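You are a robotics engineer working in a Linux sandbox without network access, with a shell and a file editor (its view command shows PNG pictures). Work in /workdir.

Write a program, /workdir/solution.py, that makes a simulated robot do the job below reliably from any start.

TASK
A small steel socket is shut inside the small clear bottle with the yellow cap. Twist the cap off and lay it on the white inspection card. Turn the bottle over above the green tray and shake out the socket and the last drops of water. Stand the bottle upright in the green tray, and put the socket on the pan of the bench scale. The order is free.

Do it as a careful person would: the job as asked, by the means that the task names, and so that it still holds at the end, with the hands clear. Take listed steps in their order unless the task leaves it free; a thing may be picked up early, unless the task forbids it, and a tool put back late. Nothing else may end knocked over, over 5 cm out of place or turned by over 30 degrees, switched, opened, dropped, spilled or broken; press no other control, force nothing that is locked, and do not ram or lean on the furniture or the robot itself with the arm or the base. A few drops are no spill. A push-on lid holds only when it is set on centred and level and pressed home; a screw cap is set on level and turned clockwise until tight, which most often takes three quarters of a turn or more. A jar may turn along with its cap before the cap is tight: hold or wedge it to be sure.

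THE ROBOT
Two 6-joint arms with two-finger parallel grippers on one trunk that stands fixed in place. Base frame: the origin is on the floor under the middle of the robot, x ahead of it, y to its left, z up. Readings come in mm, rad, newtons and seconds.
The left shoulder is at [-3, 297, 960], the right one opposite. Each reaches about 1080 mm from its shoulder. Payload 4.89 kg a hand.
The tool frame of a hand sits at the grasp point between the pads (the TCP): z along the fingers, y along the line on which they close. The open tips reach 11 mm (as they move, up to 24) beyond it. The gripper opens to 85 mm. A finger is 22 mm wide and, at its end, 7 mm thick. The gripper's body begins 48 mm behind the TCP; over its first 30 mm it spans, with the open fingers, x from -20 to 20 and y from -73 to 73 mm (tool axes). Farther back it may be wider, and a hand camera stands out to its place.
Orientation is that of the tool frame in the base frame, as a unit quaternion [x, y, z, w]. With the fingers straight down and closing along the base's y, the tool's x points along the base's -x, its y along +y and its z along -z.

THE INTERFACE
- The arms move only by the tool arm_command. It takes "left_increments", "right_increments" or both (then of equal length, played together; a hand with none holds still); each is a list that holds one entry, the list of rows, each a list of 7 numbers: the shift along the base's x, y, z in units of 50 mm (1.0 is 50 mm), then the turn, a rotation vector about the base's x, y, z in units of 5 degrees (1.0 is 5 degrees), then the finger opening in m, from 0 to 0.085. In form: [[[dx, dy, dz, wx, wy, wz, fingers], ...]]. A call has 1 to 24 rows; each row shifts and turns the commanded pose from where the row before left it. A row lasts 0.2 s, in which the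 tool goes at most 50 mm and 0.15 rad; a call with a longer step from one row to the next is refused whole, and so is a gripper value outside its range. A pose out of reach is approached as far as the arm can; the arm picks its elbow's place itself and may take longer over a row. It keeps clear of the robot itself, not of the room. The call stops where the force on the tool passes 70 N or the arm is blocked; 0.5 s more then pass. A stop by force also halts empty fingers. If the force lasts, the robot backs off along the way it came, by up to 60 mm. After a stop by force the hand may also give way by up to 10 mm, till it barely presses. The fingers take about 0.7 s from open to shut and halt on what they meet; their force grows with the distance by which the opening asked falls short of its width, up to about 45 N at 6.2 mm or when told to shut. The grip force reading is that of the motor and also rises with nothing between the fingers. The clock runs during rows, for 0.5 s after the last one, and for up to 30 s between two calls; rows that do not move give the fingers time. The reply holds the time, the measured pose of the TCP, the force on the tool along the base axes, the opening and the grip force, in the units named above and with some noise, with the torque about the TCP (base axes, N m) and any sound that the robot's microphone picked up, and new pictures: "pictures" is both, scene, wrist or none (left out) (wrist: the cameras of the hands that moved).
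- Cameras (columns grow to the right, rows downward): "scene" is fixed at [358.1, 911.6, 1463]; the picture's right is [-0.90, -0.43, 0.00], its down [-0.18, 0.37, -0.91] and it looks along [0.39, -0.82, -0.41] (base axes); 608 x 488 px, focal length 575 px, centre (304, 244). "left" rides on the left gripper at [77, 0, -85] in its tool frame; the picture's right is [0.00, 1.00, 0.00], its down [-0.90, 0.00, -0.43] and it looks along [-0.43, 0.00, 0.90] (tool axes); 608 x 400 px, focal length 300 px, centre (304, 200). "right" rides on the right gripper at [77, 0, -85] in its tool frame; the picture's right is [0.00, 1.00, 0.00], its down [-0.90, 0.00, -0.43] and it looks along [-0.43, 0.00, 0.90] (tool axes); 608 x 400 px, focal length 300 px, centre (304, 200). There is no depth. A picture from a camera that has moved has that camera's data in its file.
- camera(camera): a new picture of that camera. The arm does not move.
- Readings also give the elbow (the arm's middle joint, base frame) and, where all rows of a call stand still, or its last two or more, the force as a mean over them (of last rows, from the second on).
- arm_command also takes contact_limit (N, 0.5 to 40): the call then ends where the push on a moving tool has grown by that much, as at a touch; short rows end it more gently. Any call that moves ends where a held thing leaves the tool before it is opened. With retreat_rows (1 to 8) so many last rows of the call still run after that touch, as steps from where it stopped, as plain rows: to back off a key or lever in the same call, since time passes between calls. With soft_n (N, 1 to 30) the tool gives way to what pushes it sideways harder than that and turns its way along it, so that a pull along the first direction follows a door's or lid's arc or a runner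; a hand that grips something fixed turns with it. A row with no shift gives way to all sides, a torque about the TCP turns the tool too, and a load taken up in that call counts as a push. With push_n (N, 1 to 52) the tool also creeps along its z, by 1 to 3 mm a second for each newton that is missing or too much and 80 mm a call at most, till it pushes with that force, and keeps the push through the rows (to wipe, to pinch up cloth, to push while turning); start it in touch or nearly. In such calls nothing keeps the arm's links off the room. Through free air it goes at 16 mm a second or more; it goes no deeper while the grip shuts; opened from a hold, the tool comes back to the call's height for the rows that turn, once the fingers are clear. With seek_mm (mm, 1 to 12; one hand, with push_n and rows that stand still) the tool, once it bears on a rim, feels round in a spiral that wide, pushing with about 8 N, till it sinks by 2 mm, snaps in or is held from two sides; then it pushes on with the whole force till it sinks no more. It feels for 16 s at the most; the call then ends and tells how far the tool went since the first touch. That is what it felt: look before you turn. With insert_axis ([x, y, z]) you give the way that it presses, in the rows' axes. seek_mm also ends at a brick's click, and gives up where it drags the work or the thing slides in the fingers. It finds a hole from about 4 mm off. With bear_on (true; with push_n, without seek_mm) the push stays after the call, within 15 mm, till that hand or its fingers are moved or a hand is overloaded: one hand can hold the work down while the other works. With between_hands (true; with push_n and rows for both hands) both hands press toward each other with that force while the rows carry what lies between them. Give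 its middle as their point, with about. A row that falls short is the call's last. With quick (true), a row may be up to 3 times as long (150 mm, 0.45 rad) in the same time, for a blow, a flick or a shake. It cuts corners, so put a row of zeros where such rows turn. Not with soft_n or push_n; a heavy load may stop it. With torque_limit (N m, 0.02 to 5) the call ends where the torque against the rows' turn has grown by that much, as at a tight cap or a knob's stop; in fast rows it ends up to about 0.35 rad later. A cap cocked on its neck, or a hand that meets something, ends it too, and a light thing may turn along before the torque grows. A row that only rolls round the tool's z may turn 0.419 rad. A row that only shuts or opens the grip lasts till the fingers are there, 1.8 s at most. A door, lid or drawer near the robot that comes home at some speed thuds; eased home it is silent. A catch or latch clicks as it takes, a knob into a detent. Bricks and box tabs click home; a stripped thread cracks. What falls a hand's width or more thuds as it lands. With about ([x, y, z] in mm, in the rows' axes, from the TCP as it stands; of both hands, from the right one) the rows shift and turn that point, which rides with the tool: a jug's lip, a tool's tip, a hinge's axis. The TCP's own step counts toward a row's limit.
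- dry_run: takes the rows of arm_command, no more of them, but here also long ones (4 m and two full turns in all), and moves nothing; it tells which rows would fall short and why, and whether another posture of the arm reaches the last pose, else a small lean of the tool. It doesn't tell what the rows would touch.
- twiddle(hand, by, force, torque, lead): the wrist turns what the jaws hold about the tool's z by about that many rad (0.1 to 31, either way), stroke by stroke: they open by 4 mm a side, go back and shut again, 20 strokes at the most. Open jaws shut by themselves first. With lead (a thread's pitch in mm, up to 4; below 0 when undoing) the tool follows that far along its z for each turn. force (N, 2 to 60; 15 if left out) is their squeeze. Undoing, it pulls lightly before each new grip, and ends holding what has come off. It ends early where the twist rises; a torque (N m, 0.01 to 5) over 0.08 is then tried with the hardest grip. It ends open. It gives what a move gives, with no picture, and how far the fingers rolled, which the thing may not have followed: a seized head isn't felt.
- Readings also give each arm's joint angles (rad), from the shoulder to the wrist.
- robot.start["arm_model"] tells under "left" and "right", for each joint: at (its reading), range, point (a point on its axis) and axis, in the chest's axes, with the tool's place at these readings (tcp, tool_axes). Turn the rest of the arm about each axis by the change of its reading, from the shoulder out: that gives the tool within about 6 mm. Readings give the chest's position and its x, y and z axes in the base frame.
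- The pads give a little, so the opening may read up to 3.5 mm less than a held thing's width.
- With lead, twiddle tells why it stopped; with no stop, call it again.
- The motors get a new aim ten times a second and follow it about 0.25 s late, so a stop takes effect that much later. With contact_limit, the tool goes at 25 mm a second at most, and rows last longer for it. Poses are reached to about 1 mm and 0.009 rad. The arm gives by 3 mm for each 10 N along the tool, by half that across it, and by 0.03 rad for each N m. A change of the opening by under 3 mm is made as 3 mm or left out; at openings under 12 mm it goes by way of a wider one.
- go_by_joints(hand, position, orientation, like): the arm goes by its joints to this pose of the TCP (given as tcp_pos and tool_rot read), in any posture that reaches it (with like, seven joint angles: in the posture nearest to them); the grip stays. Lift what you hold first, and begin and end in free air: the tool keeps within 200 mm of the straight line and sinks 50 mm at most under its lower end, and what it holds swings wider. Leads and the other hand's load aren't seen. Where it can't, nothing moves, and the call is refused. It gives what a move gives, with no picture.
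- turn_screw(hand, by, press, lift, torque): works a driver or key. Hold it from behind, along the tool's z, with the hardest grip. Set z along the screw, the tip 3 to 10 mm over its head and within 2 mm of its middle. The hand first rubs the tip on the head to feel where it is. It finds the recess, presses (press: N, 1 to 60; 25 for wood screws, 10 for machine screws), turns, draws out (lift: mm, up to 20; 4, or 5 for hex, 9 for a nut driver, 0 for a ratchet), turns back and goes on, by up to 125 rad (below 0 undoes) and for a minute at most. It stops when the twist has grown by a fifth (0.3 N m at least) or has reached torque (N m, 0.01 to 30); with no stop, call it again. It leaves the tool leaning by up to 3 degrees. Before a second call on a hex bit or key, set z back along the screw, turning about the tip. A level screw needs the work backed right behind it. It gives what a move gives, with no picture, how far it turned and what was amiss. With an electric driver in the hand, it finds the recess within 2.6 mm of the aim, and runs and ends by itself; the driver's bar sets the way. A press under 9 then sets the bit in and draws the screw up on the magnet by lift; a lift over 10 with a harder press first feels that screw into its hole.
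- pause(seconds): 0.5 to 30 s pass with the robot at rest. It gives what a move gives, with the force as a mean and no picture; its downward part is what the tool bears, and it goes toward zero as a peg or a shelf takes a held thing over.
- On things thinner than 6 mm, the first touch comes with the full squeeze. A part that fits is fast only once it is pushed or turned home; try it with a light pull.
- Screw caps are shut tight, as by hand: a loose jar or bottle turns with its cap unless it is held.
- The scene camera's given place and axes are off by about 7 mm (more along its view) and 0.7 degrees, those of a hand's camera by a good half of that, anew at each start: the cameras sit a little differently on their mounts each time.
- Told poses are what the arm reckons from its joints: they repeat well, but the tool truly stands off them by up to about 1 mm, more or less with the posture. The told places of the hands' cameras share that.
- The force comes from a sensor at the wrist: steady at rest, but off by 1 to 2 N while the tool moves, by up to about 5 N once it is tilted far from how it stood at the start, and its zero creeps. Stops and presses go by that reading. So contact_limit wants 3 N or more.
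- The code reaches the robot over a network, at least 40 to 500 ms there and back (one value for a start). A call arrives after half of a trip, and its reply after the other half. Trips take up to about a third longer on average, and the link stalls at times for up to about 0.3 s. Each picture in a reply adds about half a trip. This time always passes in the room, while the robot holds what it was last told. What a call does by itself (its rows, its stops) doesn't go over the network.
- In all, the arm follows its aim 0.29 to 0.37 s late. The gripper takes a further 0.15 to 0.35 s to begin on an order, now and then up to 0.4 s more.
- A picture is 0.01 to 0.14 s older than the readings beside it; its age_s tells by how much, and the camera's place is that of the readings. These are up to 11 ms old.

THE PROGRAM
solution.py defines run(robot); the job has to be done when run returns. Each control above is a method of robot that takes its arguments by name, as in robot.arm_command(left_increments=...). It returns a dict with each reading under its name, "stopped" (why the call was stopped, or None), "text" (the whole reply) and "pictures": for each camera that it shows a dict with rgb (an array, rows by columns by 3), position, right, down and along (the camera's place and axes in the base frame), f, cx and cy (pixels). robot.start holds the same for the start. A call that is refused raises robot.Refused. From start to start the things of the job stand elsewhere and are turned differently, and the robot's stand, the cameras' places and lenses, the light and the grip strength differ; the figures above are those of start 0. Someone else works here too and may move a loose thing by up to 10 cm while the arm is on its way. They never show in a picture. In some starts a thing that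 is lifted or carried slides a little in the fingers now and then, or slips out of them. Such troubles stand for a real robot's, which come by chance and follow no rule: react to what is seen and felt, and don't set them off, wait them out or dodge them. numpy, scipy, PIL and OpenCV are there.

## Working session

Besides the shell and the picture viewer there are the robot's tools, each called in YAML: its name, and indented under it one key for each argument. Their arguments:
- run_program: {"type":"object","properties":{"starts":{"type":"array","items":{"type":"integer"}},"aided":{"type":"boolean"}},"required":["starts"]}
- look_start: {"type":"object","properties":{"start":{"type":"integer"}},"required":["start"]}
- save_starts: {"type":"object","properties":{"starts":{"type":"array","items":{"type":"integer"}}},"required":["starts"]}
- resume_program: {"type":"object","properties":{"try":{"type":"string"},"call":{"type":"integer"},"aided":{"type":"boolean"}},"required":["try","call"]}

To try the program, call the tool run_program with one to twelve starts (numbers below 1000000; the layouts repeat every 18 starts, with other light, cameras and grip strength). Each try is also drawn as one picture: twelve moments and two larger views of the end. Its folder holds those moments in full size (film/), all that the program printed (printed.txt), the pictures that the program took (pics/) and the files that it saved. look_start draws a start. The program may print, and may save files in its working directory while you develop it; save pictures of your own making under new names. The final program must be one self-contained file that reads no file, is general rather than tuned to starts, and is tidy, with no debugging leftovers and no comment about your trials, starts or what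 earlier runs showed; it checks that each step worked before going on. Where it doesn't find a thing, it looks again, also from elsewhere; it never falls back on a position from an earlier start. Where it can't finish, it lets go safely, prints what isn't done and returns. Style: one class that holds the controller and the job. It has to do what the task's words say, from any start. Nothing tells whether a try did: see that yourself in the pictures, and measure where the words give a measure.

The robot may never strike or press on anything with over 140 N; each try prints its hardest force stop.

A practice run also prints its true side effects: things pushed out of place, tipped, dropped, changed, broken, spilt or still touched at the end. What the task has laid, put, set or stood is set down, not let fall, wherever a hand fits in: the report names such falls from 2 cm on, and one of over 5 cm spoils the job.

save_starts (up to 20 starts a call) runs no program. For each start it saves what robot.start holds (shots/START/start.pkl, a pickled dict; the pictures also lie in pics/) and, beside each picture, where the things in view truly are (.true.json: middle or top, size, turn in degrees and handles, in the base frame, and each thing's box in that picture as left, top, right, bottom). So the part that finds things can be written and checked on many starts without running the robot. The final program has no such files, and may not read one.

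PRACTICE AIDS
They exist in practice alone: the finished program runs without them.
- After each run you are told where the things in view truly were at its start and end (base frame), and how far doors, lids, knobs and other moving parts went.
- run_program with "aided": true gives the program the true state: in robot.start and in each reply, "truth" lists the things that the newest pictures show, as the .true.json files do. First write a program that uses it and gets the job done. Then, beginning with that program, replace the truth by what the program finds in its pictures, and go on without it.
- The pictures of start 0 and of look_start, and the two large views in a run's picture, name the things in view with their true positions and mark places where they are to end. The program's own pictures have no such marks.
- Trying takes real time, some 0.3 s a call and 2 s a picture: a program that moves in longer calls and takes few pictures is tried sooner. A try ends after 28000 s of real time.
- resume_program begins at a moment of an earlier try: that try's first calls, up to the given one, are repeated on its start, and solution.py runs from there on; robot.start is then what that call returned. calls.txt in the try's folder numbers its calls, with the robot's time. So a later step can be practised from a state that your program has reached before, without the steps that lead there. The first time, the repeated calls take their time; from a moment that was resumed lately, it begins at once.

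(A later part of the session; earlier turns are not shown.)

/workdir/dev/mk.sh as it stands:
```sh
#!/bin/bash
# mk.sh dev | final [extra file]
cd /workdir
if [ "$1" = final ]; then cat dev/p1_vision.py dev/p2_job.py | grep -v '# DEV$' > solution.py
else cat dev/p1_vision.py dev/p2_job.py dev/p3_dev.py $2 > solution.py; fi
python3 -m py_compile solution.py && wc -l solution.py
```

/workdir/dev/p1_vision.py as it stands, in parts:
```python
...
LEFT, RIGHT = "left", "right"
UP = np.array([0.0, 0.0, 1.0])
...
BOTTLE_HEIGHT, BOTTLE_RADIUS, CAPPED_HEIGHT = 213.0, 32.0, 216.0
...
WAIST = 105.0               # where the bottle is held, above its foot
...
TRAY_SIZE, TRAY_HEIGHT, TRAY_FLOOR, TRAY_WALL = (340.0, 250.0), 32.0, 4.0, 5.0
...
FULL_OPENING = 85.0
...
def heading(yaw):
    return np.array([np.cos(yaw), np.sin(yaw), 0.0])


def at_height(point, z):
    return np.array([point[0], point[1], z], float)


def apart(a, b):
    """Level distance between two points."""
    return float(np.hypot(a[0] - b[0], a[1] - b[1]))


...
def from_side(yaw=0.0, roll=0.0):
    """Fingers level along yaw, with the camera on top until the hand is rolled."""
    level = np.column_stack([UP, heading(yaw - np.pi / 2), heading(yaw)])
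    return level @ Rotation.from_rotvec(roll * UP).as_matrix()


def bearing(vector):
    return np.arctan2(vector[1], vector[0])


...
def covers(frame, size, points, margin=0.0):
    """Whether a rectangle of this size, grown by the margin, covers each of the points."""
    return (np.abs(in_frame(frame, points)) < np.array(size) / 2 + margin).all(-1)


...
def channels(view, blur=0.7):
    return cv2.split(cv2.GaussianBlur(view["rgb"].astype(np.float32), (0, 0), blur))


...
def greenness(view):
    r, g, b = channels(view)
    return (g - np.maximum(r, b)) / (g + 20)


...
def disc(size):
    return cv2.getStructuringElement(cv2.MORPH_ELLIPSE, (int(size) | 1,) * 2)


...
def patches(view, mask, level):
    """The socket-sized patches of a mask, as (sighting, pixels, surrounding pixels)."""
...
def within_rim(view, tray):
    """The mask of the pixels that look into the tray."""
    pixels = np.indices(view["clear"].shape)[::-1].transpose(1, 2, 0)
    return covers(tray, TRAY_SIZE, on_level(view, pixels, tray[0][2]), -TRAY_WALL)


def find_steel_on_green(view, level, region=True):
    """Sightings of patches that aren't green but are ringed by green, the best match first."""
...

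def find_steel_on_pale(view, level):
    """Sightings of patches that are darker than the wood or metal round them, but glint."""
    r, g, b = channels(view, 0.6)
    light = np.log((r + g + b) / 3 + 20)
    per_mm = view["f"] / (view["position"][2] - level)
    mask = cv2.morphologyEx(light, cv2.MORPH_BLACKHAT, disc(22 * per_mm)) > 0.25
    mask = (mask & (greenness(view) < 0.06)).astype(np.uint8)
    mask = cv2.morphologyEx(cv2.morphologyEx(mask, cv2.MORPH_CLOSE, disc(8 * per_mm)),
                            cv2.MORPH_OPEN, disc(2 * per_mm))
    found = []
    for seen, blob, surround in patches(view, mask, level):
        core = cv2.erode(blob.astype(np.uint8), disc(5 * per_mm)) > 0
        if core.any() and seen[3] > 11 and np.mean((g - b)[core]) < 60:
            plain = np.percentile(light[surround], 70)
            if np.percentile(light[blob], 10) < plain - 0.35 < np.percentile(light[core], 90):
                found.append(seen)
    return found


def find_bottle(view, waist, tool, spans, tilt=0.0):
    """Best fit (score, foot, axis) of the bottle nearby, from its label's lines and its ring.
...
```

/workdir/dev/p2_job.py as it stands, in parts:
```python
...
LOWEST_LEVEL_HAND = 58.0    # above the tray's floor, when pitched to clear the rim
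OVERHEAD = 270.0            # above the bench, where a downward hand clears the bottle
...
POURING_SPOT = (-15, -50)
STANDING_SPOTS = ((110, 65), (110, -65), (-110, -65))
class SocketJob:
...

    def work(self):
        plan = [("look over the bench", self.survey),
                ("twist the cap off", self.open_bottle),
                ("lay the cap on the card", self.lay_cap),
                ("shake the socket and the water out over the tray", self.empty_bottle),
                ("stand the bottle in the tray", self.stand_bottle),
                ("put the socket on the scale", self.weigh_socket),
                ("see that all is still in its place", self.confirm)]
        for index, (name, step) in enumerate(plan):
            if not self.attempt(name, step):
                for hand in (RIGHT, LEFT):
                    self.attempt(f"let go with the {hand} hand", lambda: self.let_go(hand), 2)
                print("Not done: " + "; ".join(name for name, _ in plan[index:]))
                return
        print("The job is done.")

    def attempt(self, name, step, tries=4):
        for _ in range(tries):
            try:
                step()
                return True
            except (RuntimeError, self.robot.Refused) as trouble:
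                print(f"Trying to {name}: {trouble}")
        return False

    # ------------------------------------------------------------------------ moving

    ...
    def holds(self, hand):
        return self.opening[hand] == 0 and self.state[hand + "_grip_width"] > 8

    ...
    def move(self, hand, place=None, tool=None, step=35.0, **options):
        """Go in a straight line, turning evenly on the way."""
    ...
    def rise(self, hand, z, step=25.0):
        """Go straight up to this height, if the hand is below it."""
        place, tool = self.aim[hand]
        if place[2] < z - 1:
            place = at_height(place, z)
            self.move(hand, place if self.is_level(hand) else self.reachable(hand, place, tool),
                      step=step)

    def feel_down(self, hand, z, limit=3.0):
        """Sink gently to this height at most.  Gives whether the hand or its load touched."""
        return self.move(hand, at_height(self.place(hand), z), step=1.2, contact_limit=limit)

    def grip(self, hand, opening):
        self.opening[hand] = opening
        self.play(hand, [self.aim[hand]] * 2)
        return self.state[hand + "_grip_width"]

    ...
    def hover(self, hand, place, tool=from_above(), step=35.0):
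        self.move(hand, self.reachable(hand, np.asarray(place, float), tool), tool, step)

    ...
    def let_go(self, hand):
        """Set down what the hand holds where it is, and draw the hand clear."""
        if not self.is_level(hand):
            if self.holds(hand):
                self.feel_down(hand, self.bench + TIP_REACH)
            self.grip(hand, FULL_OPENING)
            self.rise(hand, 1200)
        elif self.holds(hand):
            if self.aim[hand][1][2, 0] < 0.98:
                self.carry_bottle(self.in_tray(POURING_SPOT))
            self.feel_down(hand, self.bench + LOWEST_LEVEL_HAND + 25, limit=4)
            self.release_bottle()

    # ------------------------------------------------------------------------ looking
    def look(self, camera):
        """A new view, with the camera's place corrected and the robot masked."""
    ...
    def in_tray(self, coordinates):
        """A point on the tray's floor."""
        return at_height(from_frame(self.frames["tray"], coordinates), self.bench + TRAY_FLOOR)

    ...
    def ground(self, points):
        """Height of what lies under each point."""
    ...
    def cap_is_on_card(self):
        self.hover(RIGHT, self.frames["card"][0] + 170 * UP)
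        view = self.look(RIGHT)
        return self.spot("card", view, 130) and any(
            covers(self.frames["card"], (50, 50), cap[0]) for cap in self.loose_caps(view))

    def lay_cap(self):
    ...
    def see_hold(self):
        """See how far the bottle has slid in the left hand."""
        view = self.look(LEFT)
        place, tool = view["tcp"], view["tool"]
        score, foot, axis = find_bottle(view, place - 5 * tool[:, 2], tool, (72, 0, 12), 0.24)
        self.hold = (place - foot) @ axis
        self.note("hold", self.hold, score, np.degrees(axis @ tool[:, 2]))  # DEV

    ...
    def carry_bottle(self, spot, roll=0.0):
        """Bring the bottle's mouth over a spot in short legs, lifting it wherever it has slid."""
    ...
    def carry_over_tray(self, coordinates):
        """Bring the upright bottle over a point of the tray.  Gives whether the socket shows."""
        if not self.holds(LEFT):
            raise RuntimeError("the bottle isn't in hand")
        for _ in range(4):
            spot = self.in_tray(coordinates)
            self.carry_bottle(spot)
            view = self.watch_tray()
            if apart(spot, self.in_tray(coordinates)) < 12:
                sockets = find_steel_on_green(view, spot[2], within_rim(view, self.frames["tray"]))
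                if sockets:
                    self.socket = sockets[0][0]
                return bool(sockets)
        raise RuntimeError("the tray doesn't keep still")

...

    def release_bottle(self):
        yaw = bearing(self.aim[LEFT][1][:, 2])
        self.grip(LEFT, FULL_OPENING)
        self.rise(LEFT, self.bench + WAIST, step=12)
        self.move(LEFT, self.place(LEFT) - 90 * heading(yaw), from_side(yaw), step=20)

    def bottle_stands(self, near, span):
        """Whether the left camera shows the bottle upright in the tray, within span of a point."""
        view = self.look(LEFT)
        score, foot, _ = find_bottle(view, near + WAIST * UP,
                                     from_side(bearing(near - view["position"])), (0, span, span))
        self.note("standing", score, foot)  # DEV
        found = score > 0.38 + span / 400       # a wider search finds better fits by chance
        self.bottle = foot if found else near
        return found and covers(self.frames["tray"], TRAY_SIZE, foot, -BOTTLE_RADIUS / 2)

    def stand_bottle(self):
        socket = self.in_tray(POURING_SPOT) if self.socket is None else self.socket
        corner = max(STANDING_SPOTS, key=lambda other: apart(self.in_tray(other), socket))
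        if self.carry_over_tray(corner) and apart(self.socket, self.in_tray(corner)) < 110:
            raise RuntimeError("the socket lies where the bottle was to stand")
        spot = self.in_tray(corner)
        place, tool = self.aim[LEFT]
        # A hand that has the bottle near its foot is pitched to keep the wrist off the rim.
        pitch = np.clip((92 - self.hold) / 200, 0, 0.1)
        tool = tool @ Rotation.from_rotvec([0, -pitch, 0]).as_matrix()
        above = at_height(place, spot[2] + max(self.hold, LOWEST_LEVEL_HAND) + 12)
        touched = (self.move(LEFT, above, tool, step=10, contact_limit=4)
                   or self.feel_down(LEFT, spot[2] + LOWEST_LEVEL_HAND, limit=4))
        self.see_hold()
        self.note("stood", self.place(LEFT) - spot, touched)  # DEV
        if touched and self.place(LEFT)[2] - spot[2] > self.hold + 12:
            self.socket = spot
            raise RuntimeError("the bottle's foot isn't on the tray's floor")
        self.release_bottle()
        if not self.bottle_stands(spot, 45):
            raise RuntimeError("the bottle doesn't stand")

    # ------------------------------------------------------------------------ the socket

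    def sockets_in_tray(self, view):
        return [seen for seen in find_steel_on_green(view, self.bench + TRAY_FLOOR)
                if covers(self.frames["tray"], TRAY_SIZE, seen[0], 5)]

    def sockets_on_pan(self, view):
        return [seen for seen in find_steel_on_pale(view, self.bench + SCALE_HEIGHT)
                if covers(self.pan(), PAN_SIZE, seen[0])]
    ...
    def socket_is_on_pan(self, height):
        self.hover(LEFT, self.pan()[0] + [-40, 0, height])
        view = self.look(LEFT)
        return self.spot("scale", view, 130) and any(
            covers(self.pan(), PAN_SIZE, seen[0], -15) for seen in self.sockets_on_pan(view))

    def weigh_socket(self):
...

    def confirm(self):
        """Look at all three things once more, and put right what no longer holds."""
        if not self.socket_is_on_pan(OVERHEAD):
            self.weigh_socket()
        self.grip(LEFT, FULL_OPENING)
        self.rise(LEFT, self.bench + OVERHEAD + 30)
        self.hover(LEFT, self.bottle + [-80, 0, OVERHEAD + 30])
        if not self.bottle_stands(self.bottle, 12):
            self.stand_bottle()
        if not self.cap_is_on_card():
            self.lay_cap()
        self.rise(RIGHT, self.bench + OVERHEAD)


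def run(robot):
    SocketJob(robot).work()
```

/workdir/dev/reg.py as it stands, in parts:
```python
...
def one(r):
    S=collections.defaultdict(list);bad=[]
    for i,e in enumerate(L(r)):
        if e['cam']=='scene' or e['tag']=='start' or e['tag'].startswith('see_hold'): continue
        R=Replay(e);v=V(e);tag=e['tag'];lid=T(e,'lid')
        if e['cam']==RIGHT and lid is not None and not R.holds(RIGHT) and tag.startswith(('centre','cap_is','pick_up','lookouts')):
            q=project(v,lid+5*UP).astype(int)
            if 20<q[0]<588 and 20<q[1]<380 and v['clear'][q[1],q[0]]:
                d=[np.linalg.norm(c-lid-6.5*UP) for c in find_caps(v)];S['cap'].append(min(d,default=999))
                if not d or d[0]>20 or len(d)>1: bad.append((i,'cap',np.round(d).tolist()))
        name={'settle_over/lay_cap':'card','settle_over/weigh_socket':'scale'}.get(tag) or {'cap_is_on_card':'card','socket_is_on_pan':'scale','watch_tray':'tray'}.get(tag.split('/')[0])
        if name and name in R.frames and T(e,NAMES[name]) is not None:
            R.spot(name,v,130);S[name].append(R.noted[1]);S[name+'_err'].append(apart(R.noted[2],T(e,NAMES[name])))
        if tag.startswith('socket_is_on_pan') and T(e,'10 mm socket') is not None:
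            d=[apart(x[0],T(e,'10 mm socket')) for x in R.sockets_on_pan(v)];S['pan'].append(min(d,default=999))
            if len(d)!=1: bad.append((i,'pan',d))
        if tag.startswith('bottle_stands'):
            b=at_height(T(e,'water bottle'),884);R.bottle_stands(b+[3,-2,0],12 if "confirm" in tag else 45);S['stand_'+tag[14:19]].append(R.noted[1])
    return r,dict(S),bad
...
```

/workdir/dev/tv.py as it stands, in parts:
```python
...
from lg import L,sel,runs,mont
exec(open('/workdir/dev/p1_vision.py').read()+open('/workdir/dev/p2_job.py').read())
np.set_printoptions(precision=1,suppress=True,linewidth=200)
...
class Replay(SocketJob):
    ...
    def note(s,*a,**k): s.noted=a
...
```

```bash
cd /workdir && python3 - <<'E'
p='/workdir/dev/p1_vision.py';s=open(p).read()
def rep(a,b):
    global s
    assert s.count(a)==1,(s.count(a),a);s=s.replace(a,b)
rep('''def find_steel_on_pale(view, level):''','''def find_dark_on_green(view, level, region):
    """Sightings of dark patches amid green: how a socket that stands on end looks from afar."""
    g = channels(view, 0.6)[1]
    mask = (region & (g < 0.75 * cv2.morphologyEx(g, cv2.MORPH_CLOSE, disc(17)))).astype(np.uint8)
    mask = cv2.morphologyEx(mask, cv2.MORPH_CLOSE, disc(3))
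    green = greenness(view) > 0.06
    return [seen for seen, _, surround in patches(view, mask, level)
            if green[surround].mean() > 0.95 and seen[3] > 12]


def find_steel_on_pale(view, level):''')
open(p,'w').write(s)
p='/workdir/dev/p2_job.py';s=open(p).read()
a=s.index('    def work(self):');b=s.index('    def attempt(')
s=s[:a]+'''    def work(self):
        # Each step comes with the hand to free if it fails and the others can do without it.
        plan = [("look over the bench", self.survey, None),
                ("twist the cap off", self.open_bottle, None),
                ("lay the cap on the card", self.lay_cap, RIGHT),
                ("shake the socket and the water out over the tray", self.empty_bottle, None),
                ("stand the bottle in the tray", self.stand_bottle, LEFT),
                ("put the socket on the scale", self.weigh_socket, None),
                ("see that all is still in its place", self.confirm, LEFT)]
        undone = []
        for index, (name, step, hand) in enumerate(plan):
            if self.attempt(name, step):
                continue
            undone.append(name)
            if hand is None or not self.free(hand):
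                undone += [later for later, _, _ in plan[index + 1:]]
                break
        if undone:
            self.free(RIGHT)
            self.free(LEFT)
        print("Not done: " + "; ".join(undone) if undone else "The job is done.")

    def free(self, hand):
        return self.attempt(f"let go with the {hand} hand", lambda: self.let_go(hand), 2)

'''+s[b:]
rep('''                sockets = find_steel_on_green(view, spot[2], within_rim(view, self.frames["tray"]))
''','''                floor = view, spot[2], within_rim(view, self.frames["tray"])
                sockets = find_steel_on_green(*floor) or find_dark_on_green(*floor)
''')
a=s.index('    def release_bottle(self):');b=s.index('    # ------------------------------------------------------------------------ the socket')
s=s[:a]+'''    def release_bottle(self):
        place, tool = self.aim[LEFT]
        yaw = bearing(tool[:, 2])
        self.grip(LEFT, FULL_OPENING)
        self.bottle = at_height(place, self.ground(place))
        self.rise(LEFT, self.bench + WAIST, step=12)
        self.move(LEFT, self.place(LEFT) - 90 * heading(yaw), from_side(yaw), step=20)

    def check_bottle(self, span):
        """See from one height after another that the bottle stands upright in the tray."""
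        for _ in range(3):
            self.rise(LEFT, self.place(LEFT)[2] + 20)
            view = self.look(LEFT)
            tool = from_side(bearing(self.bottle - view["position"]))
            score, foot, _ = find_bottle(view, self.bottle + WAIST * UP, tool, (0, span, span))
            self.note("standing", score, foot)  # DEV
            if score > 0.38 + span / 400:       # a wider search finds better fits by chance
                self.bottle = foot
                if covers(self.frames["tray"], TRAY_SIZE, foot, -BOTTLE_RADIUS / 2):
                    return
        raise RuntimeError("the bottle isn't seen to stand in the tray")

    def set_bottle_down(self):
        """Stand the bottle in the corner of the tray that is farthest from the socket."""
        socket = self.in_tray(POURING_SPOT) if self.socket is None else self.socket
        corner = max(STANDING_SPOTS, key=lambda other: apart(self.in_tray(other), socket))
        if self.carry_over_tray(corner) and apart(self.socket, self.in_tray(corner)) < 110:
            raise RuntimeError("the socket lies where the bottle was to stand")
        spot = self.in_tray(corner)
        place, tool = self.aim[LEFT]
        # A hand that has the bottle near its foot is pitched to keep the wrist off the rim.
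        pitch = np.clip((92 - self.hold) / 200, 0, 0.1)
        tool = tool @ Rotation.from_rotvec([0, -pitch, 0]).as_matrix()
        above = at_height(place, spot[2] + max(self.hold, LOWEST_LEVEL_HAND) + 12)
        touched = (self.move(LEFT, above, tool, step=10, contact_limit=4)
                   or self.feel_down(LEFT, spot[2] + LOWEST_LEVEL_HAND, limit=4))
        self.see_hold()
        self.note("stood", self.place(LEFT) - spot, touched)  # DEV
        if touched and self.place(LEFT)[2] - spot[2] > self.hold + 12:
            self.socket = spot
            raise RuntimeError("the bottle's foot isn't on the tray's floor")
        self.release_bottle()

    def stand_bottle(self):
        if self.bottle is None:
            self.set_bottle_down()
        self.check_bottle(45)

'''+s[b:]
a=s.index('    def confirm(self):');b=s.index('def run(robot)')
s=s[:a]+'''    def confirm(self):
        """Look at all three things once more, and put back what no longer lies in its place."""
        if not self.socket_is_on_pan(OVERHEAD):
            self.weigh_socket()
        self.grip(LEFT, FULL_OPENING)
        self.rise(LEFT, self.bench + OVERHEAD + 10)
        self.hover(LEFT, self.bottle + [-80, 0, OVERHEAD + 10])
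        self.check_bottle(12)
        if not self.cap_is_on_card():
            self.lay_cap()
        self.rise(RIGHT, self.bench + OVERHEAD)


'''+s[b:]
open(p,'w').write(s)
E
grep -n "self.bottle\b" dev/p2_job.py
```

```text
48:        self.bottle = None      # its foot, while it stands in the tray
206:        if self.bottle is not None:
207:            hide_rod(view, self.bottle, self.bottle + BOTTLE_HEIGHT * UP, BOTTLE_RADIUS + 2)
301:                and (self.bottle is None or all(
302:                    apart(place + tool @ part, self.bottle) > BOTTLE_RADIUS + radius + 2 * margin
574:        self.bottle = at_height(place, self.ground(place))
583:            tool = from_side(bearing(self.bottle - view["position"]))
584:            score, foot, _ = find_bottle(view, self.bottle + WAIST * UP, tool, (0, span, span))
587:                self.bottle = foot
614:        if self.bottle is None:
641:        ahead, aside = in_frame(way, self.bottle)
684:        self.hover(LEFT, self.bottle + [-80, 0, OVERHEAD + 10])
```

```bash
cd /workdir && python3 - <<'E'
p='/workdir/dev/p2_job.py';s=open(p).read()
def rep(a,b):
    global s
    assert s.count(a)==1,(s.count(a),a);s=s.replace(a,b)
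rep('''        elif self.holds(hand):
            if self.aim[hand][1][2, 0] < 0.98:
                self.carry_bottle(self.in_tray(POURING_SPOT))
            self.feel_down(hand, self.bench + LOWEST_LEVEL_HAND + 25, limit=4)
            self.release_bottle()
''','''        elif self.bottle is None:
            if self.holds(hand):
                if self.aim[hand][1][2, 0] < 0.98:
                    self.carry_bottle(self.in_tray(POURING_SPOT))
                self.feel_down(hand, self.bench + LOWEST_LEVEL_HAND + 25, limit=4)
            self.release_bottle()
''')
rep("except (RuntimeError, self.robot.Refused) as trouble","except (RuntimeError, ValueError, self.robot.Refused) as trouble")
rep("# its foot, while it stands in the tray","# its foot, once it has been let go")
open(p,'w').write(s)
E
sed -i "s/bottle_stands\//check_bottle\//; s/R.bottle_stands(b+\[3,-2,0\],/R.bottle=b+[3,-2,0];R.rise=lambda*a:0;R.check_bottle(/" dev/reg.py; dev/mk.sh final; python3 dev/lint.py; dev/mk.sh dev
```

```text
1098 solution.py
unused local find_dark_on_green green
unused local __init__ chest
unused local draw_out along
unused local draw_out start
unused local see_hold score
unused local sockets between
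undefined set()
unused {'run'}
unknown attrs set() unused {'work', '__init__'}
long lines []
1164 solution.py
```

run_program:
  starts: [50,51,52,53,54,55,56,57,58,59,60,61]

```text
start 50: the program ran to its end; ended at 348 s after 195 calls; force stops 0; side effects: none; picture: runs/028_start50/film.png
truly, at the start (base frame, mm): water bottle middle [720.0, -320.0, 986.0], turned 0.0 degrees; card top [691.0, -99.0, 882.0], turned 71.0 degrees; green finished parts tray middle [807.0, 348.0, 896.0], turned -178.0 degrees; green finished parts tray inside top [807.0, 348.0, 884.0], turned -178.0 degrees; 10 mm socket middle [720.0, -320.0, 898.0], turned 0.0 degrees; bench scale pan top [738.0, 90.0, 898.0], turned -90.0 degrees
truly, at the end (base frame, mm): water bottle middle [906.0, 420.0, 990.0], turned 47.0 degrees; card top [691.0, -99.0, 882.0], turned 71.0 degrees; green finished parts tray middle [807.0, 348.0, 896.0], turned -178.0 degrees; green finished parts tray inside top [807.0, 348.0, 884.0], turned -178.0 degrees; 10 mm socket middle [738.0, 92.0, 906.0], turned 90.0 degrees; bench scale pan top [738.0, 90.0, 898.0], turned -90.0 degrees; lid middle [690.0, -99.0, 889.0], turned 180.0 degrees; inspection card middle [691.0, -99.0, 881.0], turned -15.0 degrees; bench scale tare button middle [634.0, 35.0, 899.0], slid to -0.0 (shut 0.0, open 2.0); rubber stamp middle [860.0, -130.0, 919.0], turned -80.0 degrees; bench scale middle [720.0, 90.0, 889.0], turned -90.0 degrees; ink pad middle [888.0, -5.0, 888.0], turned 0.0 degrees; turned blank middle [870.0, 610.0, 926.0], turned 0.0 degrees; turned blank middle [670.0, 610.0, 926.0], turned 0.0 degrees; blue blank tray middle [770.0, 670.0, 896.0], turned 0.0 degrees;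 marker pen middle [980.0, -150.0, 889.0], turned 20.0 degrees
truly, parts that move: bench scale tare button slides from 0 (shut) to 2 (open) mm: -0 at the start, -0 to -0 on the way, -0 at the end; second socket switch turns from -7 (shut) to 7 (open) degrees: 7 at the start, 7 to 7 on the way, 7 at the end; socket switch turns from -7 (shut) to 7 (open) degrees: -7 at the start, -7 to -7 on the way, -7 at the end
The job is done.

start 51: the program ran to its end; ended at 435 s after 201 calls; force stops 0; side effects: none; picture: runs/028_start51/film.png
truly, at the start (base frame, mm): water bottle middle [720.0, -320.0, 986.0], turned 0.0 degrees; card top [710.0, -197.0, 882.0], turned 75.0 degrees; green finished parts tray middle [738.0, 368.0, 896.0], turned 1.0 degrees; green finished parts tray inside top [738.0, 368.0, 884.0], turned 1.0 degrees; 10 mm socket middle [720.0, -320.0, 898.0], turned 0.0 degrees; bench scale pan top [738.0, 90.0, 898.0], turned -90.0 degrees; lid middle [720.0, -320.0, 1090.0], turned 0.0 degrees
truly, at the end (base frame, mm): water bottle middle [844.0, 443.0, 990.0], turned 47.0 degrees; card top [710.0, -197.0, 882.0], turned 75.0 degrees; green finished parts tray middle [738.0, 368.0, 896.0], turned 1.0 degrees; green finished parts tray inside top [738.0, 368.0, 884.0], turned 1.0 degrees; 10 mm socket middle [739.0, 90.0, 906.0], turned 89.0 degrees; bench scale pan top [738.0, 90.0, 898.0], turned -90.0 degrees; lid middle [710.0, -197.0, 889.0], turned 180.0 degrees; inspection card middle [710.0, -197.0, 881.0], turned -11.0 degrees; rubber stamp middle [860.0, -130.0, 919.0], turned -80.0 degrees; turned blank middle [670.0, 610.0, 926.0], turned 0.0 degrees; turned blank middle [870.0, 610.0,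 926.0], turned 0.0 degrees; bench scale tare button middle [634.0, 35.0, 899.0], slid to -0.0 (shut 0.0, open 2.0); ink pad middle [888.0, -5.0, 888.0], turned 0.0 degrees; blue blank tray middle [770.0, 670.0, 896.0], turned 0.0 degrees; marker pen middle [980.0, -150.0, 889.0], turned 20.0 degrees; bench scale middle [720.0, 90.0, 889.0], turned -90.0 degrees
truly, parts that move: bench scale tare button slides from 0 (shut) to 2 (open) mm: -0 at the start, -0 to -0 on the way, -0 at the end; socket switch turns from -7 (shut) to 7 (open) degrees: -7 at the start, -7 to -7 on the way, -7 at the end; second socket switch turns from -7 (shut) to 7 (open) degrees: 7 at the start, 7 to 7 on the way, 7 at the end
The job is done.

start 52: the program ran to its end; ended at 509 s after 291 calls; force stops 0; side effects: none; picture: runs/028_start52/film.png
truly, at the start (base frame, mm): water bottle middle [770.0, -370.0, 986.0], turned 0.0 degrees; card top [776.0, -255.0, 882.0], turned -81.0 degrees; green finished parts tray middle [820.0, 320.0, 896.0], turned 0.0 degrees; green finished parts tray inside top [820.0, 320.0, 884.0], turned 0.0 degrees; 10 mm socket middle [770.0, -370.0, 898.0], turned 0.0 degrees; bench scale pan top [788.0, 40.0, 898.0], turned -90.0 degrees
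truly, at the end (base frame, mm): water bottle middle [937.0, 252.0, 990.0], turned 46.0 degrees; card top [776.0, -255.0, 882.0], turned -81.0 degrees; green finished parts tray middle [820.0, 320.0, 896.0], turned 0.0 degrees; green finished parts tray inside top [820.0, 320.0, 884.0], turned 0.0 degrees; 10 mm socket middle [788.0, 42.0, 906.0], turned -91.0 degrees; bench scale pan top [788.0, 40.0, 898.0], turned -90.0 degrees; lid middle [774.0, -256.0, 889.0], turned -180.0 degrees; inspection card middle [776.0, -255.0, 881.0], turned -167.0 degrees; rubber stamp middle [910.0, -180.0, 919.0], turned -80.0 degrees; ink pad middle [938.0, -55.0, 888.0], turned 0.0 degrees; bench scale tare button middle [684.0, -15.0, 899.0], slid to -0.0 (shut 0.0, open 2.0); marker pen middle [1030.0, -200.0, 889.0], turned 20.0 degrees; bench scale middle [770.0, 40.0, 889.0], turned -90.0 degrees; turned blank middle [720.0, 560.0, 926.0], turned 0.0 degrees; turned blank middle [920.0, 560.0, 926.0], turned 0.0 degrees; marker pen middle [1110.0, -240.0, 889.0], turned 50.0 degrees
truly, parts that move: bench scale tare button slides from 0 (shut) to 2 (open) mm: -0 at the start, -0 to -0 on the way, -0 at the end; second socket switch turns from -7 (shut) to 7 (open) degrees: 7 at the start, 7 to 7 on the way, 7 at the end; socket switch turns from -7 (shut) to 7 (open) degrees: -7 at the start, -7 to -7 on the way, -7 at the end
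The job is done.

start 53: the program ran to its end; ended at 357 s after 201 calls; force stops 0; side effects: none; picture: runs/028_start53/film.png
truly, at the start (base frame, mm): water bottle middle [720.0, -370.0, 986.0], turned 0.0 degrees; card top [597.0, -224.0, 882.0], turned 3.0 degrees; green finished parts tray middle [818.0, 309.0, 896.0], turned -172.0 degrees; green finished parts tray inside top [818.0, 309.0, 884.0], turned -172.0 degrees; 10 mm socket middle [720.0, -370.0, 898.0], turned 0.0 degrees; bench scale pan top [738.0, 40.0, 898.0], turned -90.0 degrees; lid middle [720.0, -370.0, 1090.0], turned 0.0 degrees; inspection card middle [597.0, -224.0, 881.0], turned -83.0 degrees
truly, at the end (base frame, mm): water bottle middle [931.0, 393.0, 990.0], turned 56.0 degrees; card top [597.0, -224.0, 882.0], turned 3.0 degrees; green finished parts tray middle [818.0, 309.0, 896.0], turned -172.0 degrees; green finished parts tray inside top [818.0, 309.0, 884.0], turned -172.0 degrees; 10 mm socket middle [738.0, 45.0, 906.0], turned 90.0 degrees; bench scale pan top [738.0, 40.0, 898.0], turned -90.0 degrees; lid middle [598.0, -224.0, 889.0], turned 180.0 degrees; inspection card middle [597.0, -224.0, 881.0], turned -83.0 degrees; turned blank middle [870.0, 560.0, 926.0], turned 0.0 degrees; bench scale tare button middle [634.0, -15.0, 899.0], slid to -0.0 (shut 0.0, open 2.0); turned blank middle [670.0, 560.0, 926.0], turned 0.0 degrees; rubber stamp middle [860.0, -180.0, 919.0], turned -80.0 degrees; socket switch middle [1186.0, 315.0, 1147.0], turned to -7.0 degrees (shut -7.0, open 7.0); blue blank tray middle [770.0, 620.0, 896.0], turned 0.0 degrees; second socket switch middle [1186.0, 285.0, 1147.0], turned to 7.0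 degrees (shut -7.0, open 7.0); bench scale middle [720.0, 40.0, 889.0], turned -90.0 degrees
truly, parts that move: bench scale tare button slides from 0 (shut) to 2 (open) mm: -0 at the start, -0 to -0 on the way, -0 at the end; second socket switch turns from -7 (shut) to 7 (open) degrees: 7 at the start, 7 to 7 on the way, 7 at the end; socket switch turns from -7 (shut) to 7 (open) degrees: -7 at the start, -7 to -7 on the way, -7 at the end
The job is done.

start 54: the program ran to its end; ended at 370 s after 197 calls; force stops 0; side effects: none; picture: runs/028_start54/film.png
truly, at the start (base frame, mm): water bottle middle [720.0, -370.0, 986.0], turned 0.0 degrees; card top [748.0, -140.0, 882.0], turned -83.0 degrees; green finished parts tray middle [770.0, 320.0, 896.0], turned 0.0 degrees; green finished parts tray inside top [770.0, 320.0, 884.0], turned 0.0 degrees; 10 mm socket middle [720.0, -370.0, 898.0], turned 0.0 degrees; bench scale pan top [738.0, 40.0, 898.0], turned -90.0 degrees
truly, at the end (base frame, mm): water bottle middle [884.0, 388.0, 990.0], turned 49.0 degrees; card top [748.0, -140.0, 882.0], turned -83.0 degrees; green finished parts tray middle [770.0, 320.0, 896.0], turned 0.0 degrees; green finished parts tray inside top [770.0, 320.0, 884.0], turned 0.0 degrees; 10 mm socket middle [737.0, 46.0, 906.0], turned -90.0 degrees; bench scale pan top [738.0, 40.0, 898.0], turned -90.0 degrees; lid middle [748.0, -140.0, 889.0], turned -180.0 degrees; inspection card middle [748.0, -140.0, 881.0], turned -169.0 degrees; rubber stamp middle [860.0, -180.0, 919.0], turned -80.0 degrees; bench scale tare button middle [634.0, -15.0, 899.0], slid to -0.0 (shut 0.0, open 2.0); ink pad middle [888.0, -55.0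, 888.0], turned 0.0 degrees; bench scale middle [720.0, 40.0, 889.0], turned -90.0 degrees; turned blank middle [870.0, 560.0, 926.0], turned 0.0 degrees; turned blank middle [670.0, 560.0, 926.0], turned 0.0 degrees; marker pen middle [980.0, -200.0, 889.0], turned 20.0 degrees; blue blank tray middle [770.0, 620.0, 896.0], turned 0.0 degrees
truly, parts that move: bench scale tare button slides from 0 (shut) to 2 (open) mm: -0 at the start, -0 to -0 on the way, -0 at the end; right workbench drawer slides from 0 (shut) to 385 (open) mm: 0 at the start, 0 to 0 on the way, 0 at the end; left workbench drawer slides from 0 (shut) to 385 (open) mm: 0 at the start, 0 to 0 on the way, 0 at the end; socket switch turns from -7 (shut) to 7 (open) degrees: -7 at the start, -7 to -7 on the way, -7 at the end; second socket switch turns from -7 (shut) to 7 (open) degrees: 7 at the start, 7 to 7 on the way, 7 at the end
The job is done.

start 55: the program ran to its end; ended at 357 s after 199 calls; force stops 0; side effects: none; picture: runs/028_start55/film.png
truly, at the start (base frame, mm): water bottle middle [720.0, -370.0, 986.0], turned 0.0 degrees; card top [737.0, -244.0, 882.0], turned -55.0 degrees; green finished parts tray middle [798.0, 296.0, 896.0], turned 168.0 degrees; green finished parts tray inside top [798.0, 296.0, 884.0], turned 168.0 degrees; 10 mm socket middle [720.0, -370.0, 898.0], turned 0.0 degrees; bench scale pan top [738.0, 40.0, 898.0], turned -90.0 degrees; bench scale tare button middle [634.0, -15.0, 899.0], slid to -0.0 (shut 0.0, open 2.0); bench scale middle [720.0, 40.0, 889.0], turned -90.0 degrees
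truly, at the end (base frame, mm): water bottle middle [905.0, 348.0, 990.0], turned 33.0 degrees; card top [737.0, -244.0, 882.0], turned -55.0 degrees; green finished parts tray middle [798.0, 296.0, 896.0], turned 168.0 degrees; green finished parts tray inside top [798.0, 296.0, 884.0], turned 168.0 degrees; 10 mm socket middle [739.0, 39.0, 906.0], turned -90.0 degrees; bench scale pan top [738.0, 40.0, 898.0], turned -90.0 degrees; lid middle [738.0, -243.0, 889.0], turned -180.0 degrees; inspection card middle [737.0, -244.0, 881.0], turned -141.0 degrees; rubber stamp middle [860.0, -180.0, 919.0], turned -80.0 degrees; ink pad middle [888.0, -55.0, 888.0], turned 0.0 degrees; turned blank middle [870.0, 560.0, 926.0], turned 0.0 degrees; bench scale tare button middle [634.0, -15.0, 899.0], slid to -0.0 (shut 0.0, open 2.0); marker pen middle [980.0, -200.0, 889.0], turned 20.0 degrees; second socket switch middle [1186.0, 285.0, 1147.0], turned to 7.0 degrees (shut -7.0, open 7.0); turned blank middle [670.0, 560.0, 926.0], turned 0.0 degrees; bench scale middle [720.0, 40.0, 889.0], turned -90.0 degrees
truly, parts that move: bench scale tare button slides from 0 (shut) to 2 (open) mm: -0 at the start, -0 to -0 on the way, -0 at the end; second socket switch turns from -7 (shut) to 7 (open) degrees: 7 at the start, 7 to 7 on the way, 7 at the end; socket switch turns from -7 (shut) to 7 (open) degrees: -7 at the start, -7 to -7 on the way, -7 at the end
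The job is done.

start 56: the program ran to its end; ended at 365 s after 197 calls; force stops 0; side effects: none; picture: runs/028_start56/film.png
truly, at the start (base frame, mm): water bottle middle [720.0, -370.0, 986.0], turned 0.0 degrees; card top [714.0, -225.0, 882.0], turned -114.0 degrees; green finished parts tray middle [770.0, 320.0, 896.0], turned 0.0 degrees; green finished parts tray inside top [770.0, 320.0, 884.0], turned 0.0 degrees; 10 mm socket middle [720.0, -370.0, 898.0], turned 0.0 degrees; bench scale pan top [738.0, 40.0, 898.0], turned -90.0 degrees; lid middle [720.0, -370.0, 1090.0], turned 0.0 degrees; inspection card middle [714.0, -225.0, 881.0], turned 160.0 degrees; bench scale tare button middle [634.0, -15.0, 899.0], slid to -0.0 (shut 0.0, open 2.0)
truly, at the end (base frame, mm): water bottle middle [885.0, 389.0, 990.0], turned 49.0 degrees; card top [714.0, -225.0, 882.0], turned -114.0 degrees; green finished parts tray middle [770.0, 320.0, 896.0], turned 0.0 degrees; green finished parts tray inside top [770.0, 320.0, 884.0], turned 0.0 degrees; 10 mm socket middle [737.0, 35.0, 906.0], turned 91.0 degrees; bench scale pan top [738.0, 40.0, 898.0], turned -90.0 degrees; lid middle [713.0, -225.0, 889.0], turned -180.0 degrees; inspection card middle [714.0, -225.0, 881.0], turned 160.0 degrees; rubber stamp middle [860.0, -180.0, 919.0], turned -80.0 degrees; turned blank middle [870.0, 560.0, 926.0], turned 0.0 degrees; bench scale tare button middle [634.0, -15.0, 899.0], slid to -0.0 (shut 0.0, open 2.0); ink pad middle [888.0, -55.0, 888.0], turned 0.0 degrees; turned blank middle [670.0, 560.0, 926.0], turned 0.0 degrees; bench scale middle [720.0, 40.0, 889.0], turned -90.0 degrees; marker pen middle [980.0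, -200.0, 889.0], turned 20.0 degrees; blue blank tray middle [770.0, 620.0, 896.0], turned 0.0 degrees
truly, parts that move: bench scale tare button slides from 0 (shut) to 2 (open) mm: -0 at the start, -0 to -0 on the way, -0 at the end; socket switch turns from -7 (shut) to 7 (open) degrees: -7 at the start, -7 to -7 on the way, -7 at the end; second socket switch turns from -7 (shut) to 7 (open) degrees: 7 at the start, 7 to 7 on the way, 7 at the end
The job is done.

start 57: the program ran to its end; ended at 348 s after 195 calls; force stops 0; side effects: none; picture: runs/028_start57/film.png
truly, at the start (base frame, mm): water bottle middle [720.0, -370.0, 986.0], turned 0.0 degrees; card top [649.0, -217.0, 882.0], turned -97.0 degrees; green finished parts tray middle [737.0, 288.0, 896.0], turned 178.0 degrees; green finished parts tray inside top [737.0, 288.0, 884.0], turned 178.0 degrees; 10 mm socket middle [720.0, -370.0, 898.0], turned 0.0 degrees; bench scale pan top [738.0, 40.0, 898.0], turned -90.0 degrees
truly, at the end (base frame, mm): water bottle middle [845.0, 354.0, 990.0], turned 47.0 degrees; card top [649.0, -217.0, 882.0], turned -96.0 degrees; green finished parts tray middle [737.0, 288.0, 896.0], turned 178.0 degrees; green finished parts tray inside top [737.0, 288.0, 884.0], turned 178.0 degrees; 10 mm socket middle [737.0, 36.0, 906.0], turned 90.0 degrees; bench scale pan top [738.0, 40.0, 898.0], turned -90.0 degrees; lid middle [649.0, -216.0, 889.0], turned 179.0 degrees; inspection card middle [649.0, -217.0, 881.0], turned 178.0 degrees; bench scale tare button middle [634.0, -15.0, 899.0], slid to -0.0 (shut 0.0, open 2.0); rubber stamp middle [860.0, -180.0, 919.0], turned -80.0 degrees; turned blank middle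 [670.0, 560.0, 926.0], turned 0.0 degrees; turned blank middle [870.0, 560.0, 926.0], turned 0.0 degrees; bench scale middle [720.0, 40.0, 889.0], turned -90.0 degrees; ink pad middle [888.0, -55.0, 888.0], turned 0.0 degrees; blue blank tray middle [770.0, 620.0, 896.0], turned 0.0 degrees; marker pen middle [980.0, -200.0, 889.0], turned 20.0 degrees
truly, parts that move: bench scale tare button slides from 0 (shut) to 2 (open) mm: -0 at the start, -0 to -0 on the way, -0 at the end; second socket switch turns from -7 (shut) to 7 (open) degrees: 7 at the start, 7 to 7 on the way, 7 at the end
The job is done.

start 58: the program ran to its end; ended at 415 s after 231 calls; force stops 0; side effects: none; picture: runs/028_start58/film.png
truly, at the start (base frame, mm): water bottle middle [720.0, -370.0, 986.0], turned 0.0 degrees; card top [702.0, -251.0, 882.0], turned -82.0 degrees; green finished parts tray middle [820.0, 340.0, 896.0], turned -6.0 degrees; green finished parts tray inside top [820.0, 340.0, 884.0], turned -6.0 degrees; 10 mm socket middle [720.0, -370.0, 898.0], turned 0.0 degrees; bench scale pan top [738.0, 40.0, 898.0], turned -90.0 degrees; bench scale tare button middle [634.0, -15.0, 899.0], slid to -0.0 (shut 0.0, open 2.0); lid middle [720.0, -370.0, 1090.0], turned 0.0 degrees; bench scale middle [720.0, 40.0, 889.0], turned -90.0 degrees
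truly, at the end (base frame, mm): water bottle middle [929.0, 269.0, 990.0], turned 43.0 degrees; card top [702.0, -251.0, 882.0], turned -82.0 degrees; green finished parts tray middle [820.0, 340.0, 896.0], turned -6.0 degrees; green finished parts tray inside top [820.0, 340.0, 884.0], turned -6.0 degrees; 10 mm socket middle [742.0, 40.0, 906.0], turned 90.0 degrees; bench scale pan top [738.0, 40.0, 898.0], turned -90.0 degrees; lid middle [701.0, -250.0, 889.0], turned -180.0 degrees; inspection card middle [702.0, -251.0, 881.0], turned -168.0 degrees; rubber stamp middle [860.0, -180.0, 919.0], turned -80.0 degrees; bench scale tare button middle [634.0, -15.0, 899.0], slid to -0.0 (shut 0.0, open 2.0); ink pad middle [888.0, -55.0, 888.0], turned 0.0 degrees; second socket switch middle [1186.0, 285.0, 1147.0], turned to 7.0 degrees (shut -7.0, open 7.0); socket switch middle [1186.0, 315.0, 1147.0], turned to -7.0 degrees (shut -7.0, open 7.0); bench scale middle [720.0, 40.0, 889.0], turned -90.0 degrees; marker pen middle [980.0, -200.0, 889.0], turned 20.0 degrees; data sheet middle [1120.0, 140.0, 985.0], its own corners [[1084.0, 213.0, 888.0], [1085.0, 67.0, 888.0], [1156.0, 67.0, 1081.0], [1156.0, 213.0, 1081.0]], 38% lying open
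truly, parts that move: bench scale tare button slides from 0 (shut) to 2 (open) mm: -0 at the start, -0 to -0 on the way, -0 at the end; second socket switch turns from -7 (shut) to 7 (open) degrees: 7 at the start, 7 to 7 on the way, 7 at the end; socket switch turns from -7 (shut) to 7 (open) degrees: -7 at the start, -7 to -7 on the way, -7 at the end
Trying to put the socket on the scale: the left hand lost what it held
The job is done.

start 59: the program ran to its end; ended at 395 s after 206 calls; force stops 0; side effects: none; picture: runs/028_start59/film.png
truly, at the start (base frame, mm): water bottle middle [720.0, -370.0, 986.0], turned 0.0 degrees; card top [605.0, -386.0, 882.0], turned 9.0 degrees; green finished parts tray middle [753.0, 287.0, 896.0], turned 178.0 degrees; green finished parts tray inside top [753.0, 287.0, 884.0], turned 178.0 degrees; 10 mm socket middle [720.0, -370.0, 898.0], turned 0.0 degrees; bench scale pan top [738.0, 40.0, 898.0], turned -90.0 degrees; lid middle [720.0, -370.0, 1090.0], turned 0.0 degrees; inspection card middle [605.0, -386.0, 881.0], turned -77.0 degrees; bench scale tare button middle [634.0, -15.0, 899.0], slid to -0.0 (shut 0.0, open 2.0)
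truly, at the end (base frame, mm): water bottle middle [859.0, 222.0, 990.0], turned 46.0 degrees; card top [605.0, -386.0, 882.0], turned 9.0 degrees; green finished parts tray middle [753.0, 287.0, 896.0], turned 178.0 degrees; green finished parts tray inside top [753.0, 287.0, 884.0], turned 178.0 degrees; 10 mm socket middle [737.0, 39.0, 906.0], turned -90.0 degrees; bench scale pan top [738.0, 40.0, 898.0], turned -90.0 degrees; lid middle [604.0, -384.0, 889.0], turned -180.0 degrees; inspection card middle [605.0, -386.0, 881.0], turned -77.0 degrees; bench scale middle [720.0, 40.0, 889.0], turned -90.0 degrees; bench scale tare button middle [634.0, -15.0, 899.0], slid to -0.0 (shut 0.0, open 2.0); data sheet middle [1120.0, 140.0, 985.0], its own corners [[1084.0, 213.0, 888.0], [1085.0, 67.0, 888.0], [1156.0, 67.0, 1081.0], [1156.0, 213.0, 1081.0]], 38% lying open; rubber stamp middle [860.0, -180.0, 919.0], turned -80.0 degrees; data sheet stand middle [1120.0, 140.0, 971.0], turned -90.0 degrees; ink pad middle [888.0, -55.0, 888.0], turned 0.0 degrees; inspection card middle [1000.0, -20.0, 881.0], turned -97.0 degrees; turned blank middle [870.0, 560.0, 926.0], turned 0.0 degrees
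truly, parts that move: bench scale tare button slides from 0 (shut) to 2 (open) mm: -0 at the start, -0 to -0 on the way, -0 at the end; second socket switch turns from -7 (shut) to 7 (open) degrees: 7 at the start, 7 to 7 on the way, 7 at the end; socket switch turns from -7 (shut) to 7 (open) degrees: -7 at the start, -7 to -7 on the way, -7 at the end
The job is done.

start 60: the program ran to its end; ended at 360 s after 202 calls; force stops 0; side effects: none; picture: runs/028_start60/film.png
truly, at the start (base frame, mm): water bottle middle [720.0, -370.0, 986.0], turned 0.0 degrees; card top [736.0, -159.0, 882.0], turned -78.0 degrees; green finished parts tray middle [770.0, 320.0, 896.0], turned 0.0 degrees; green finished parts tray inside top [770.0, 320.0, 884.0], turned 0.0 degrees; 10 mm socket middle [720.0, -370.0, 898.0], turned 0.0 degrees; bench scale pan top [738.0, 40.0, 898.0], turned -90.0 degrees; lid middle [720.0, -370.0, 1090.0], turned 0.0 degrees
truly, at the end (base frame, mm): water bottle middle [862.0, 393.0, 990.0], turned 45.0 degrees; card top [736.0, -159.0, 882.0], turned -78.0 degrees; green finished parts tray middle [770.0, 320.0, 896.0], turned 0.0 degrees; green finished parts tray inside top [770.0, 320.0, 884.0], turned 0.0 degrees; 10 mm socket middle [736.0, 40.0, 906.0], turned 89.0 degrees; bench scale pan top [738.0, 40.0, 898.0], turned -90.0 degrees; lid middle [736.0, -158.0, 889.0], turned -180.0 degrees; inspection card middle [736.0, -159.0, 881.0], turned -164.0 degrees; rubber stamp middle [860.0, -180.0, 919.0], turned -80.0 degrees; bench scale tare button middle [634.0, -15.0, 899.0], slid to -0.0 (shut 0.0, open 2.0); ink pad middle [888.0, -55.0, 888.0], turned 0.0 degrees; bench scale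 middle [720.0, 40.0, 889.0], turned -90.0 degrees; turned blank middle [870.0, 560.0, 926.0], turned 0.0 degrees; turned blank middle [670.0, 560.0, 926.0], turned 0.0 degrees; marker pen middle [980.0, -200.0, 889.0], turned 20.0 degrees; blue blank tray middle [770.0, 620.0, 896.0], turned 0.0 degrees
truly, parts that move: bench scale tare button slides from 0 (shut) to 2 (open) mm: -0 at the start, -0 to -0 on the way, -0 at the end; socket switch turns from -7 (shut) to 7 (open) degrees: -7 at the start, -7 to -7 on the way, -7 at the end; second socket switch turns from -7 (shut) to 7 (open) degrees: 7 at the start, 7 to 7 on the way, 7 at the end
The job is done.

start 61: the program ran to its end; ended at 376 s after 208 calls; force stops 0; side effects: none; picture: runs/028_start61/film.png
truly, at the start (base frame, mm): water bottle middle [720.0, -370.0, 986.0], turned 0.0 degrees; card top [634.0, -145.0, 882.0], turned 58.0 degrees; green finished parts tray middle [774.0, 305.0, 896.0], turned -173.0 degrees; green finished parts tray inside top [774.0, 305.0, 884.0], turned -173.0 degrees; 10 mm socket middle [720.0, -370.0, 898.0], turned 0.0 degrees; bench scale pan top [738.0, 40.0, 898.0], turned -90.0 degrees; lid middle [720.0, -370.0, 1090.0], turned 0.0 degrees; bench scale tare button middle [634.0, -15.0, 899.0], slid to -0.0 (shut 0.0, open 2.0); inspection card middle [634.0, -145.0, 881.0], turned -28.0 degrees; bench scale middle [720.0, 40.0, 889.0], turned -90.0 degrees
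truly, at the end (base frame, mm): water bottle middle [883.0, 257.0, 990.0], turned 52.0 degrees; card top [634.0, -145.0, 882.0], turned 58.0 degrees; green finished parts tray middle [774.0, 305.0, 896.0], turned -173.0 degrees; green finished parts tray inside top [774.0, 305.0, 884.0], turned -173.0 degrees; 10 mm socket middle [738.0, 40.0, 906.0], turned 90.0 degrees; bench scale pan top [738.0, 40.0, 898.0], turned -90.0 degrees; lid middle [633.0, -144.0, 889.0], turned -180.0 degrees; inspection card middle [634.0, -145.0, 881.0], turned -28.0 degrees; bench scale tare button middle [634.0, -15.0, 899.0], slid to -0.0 (shut 0.0, open 2.0); bench scale middle [720.0, 40.0, 889.0], turned -90.0 degrees; rubber stamp middle [860.0, -180.0, 919.0], turned -80.0 degrees; ink pad middle [888.0, -55.0, 888.0], turned 0.0 degrees; data sheet middle [1120.0, 140.0, 985.0], its own corners [[1084.0, 213.0, 888.0], [1085.0, 67.0, 888.0], [1156.0, 67.0, 1081.0], [1156.0, 213.0, 1081.0]], 38% lying open; turned blank middle [870.0, 560.0, 926.0], turned 0.0 degrees; data sheet stand middle [1120.0, 140.0, 971.0], turned -90.0 degrees; turned blank middle [670.0, 560.0, 926.0], turned 0.0 degrees
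truly, parts that move: bench scale tare button slides from 0 (shut) to 2 (open) mm: -0 at the start, -0 to -0 on the way, -0 at the end; second socket switch turns from -7 (shut) to 7 (open) degrees: 7 at the start, 7 to 7 on the way, 7 at the end; socket switch turns from -7 (shut) to 7 (open) degrees: -7 at the start, -7 to -7 on the way, -7 at the end
The job is done.
```

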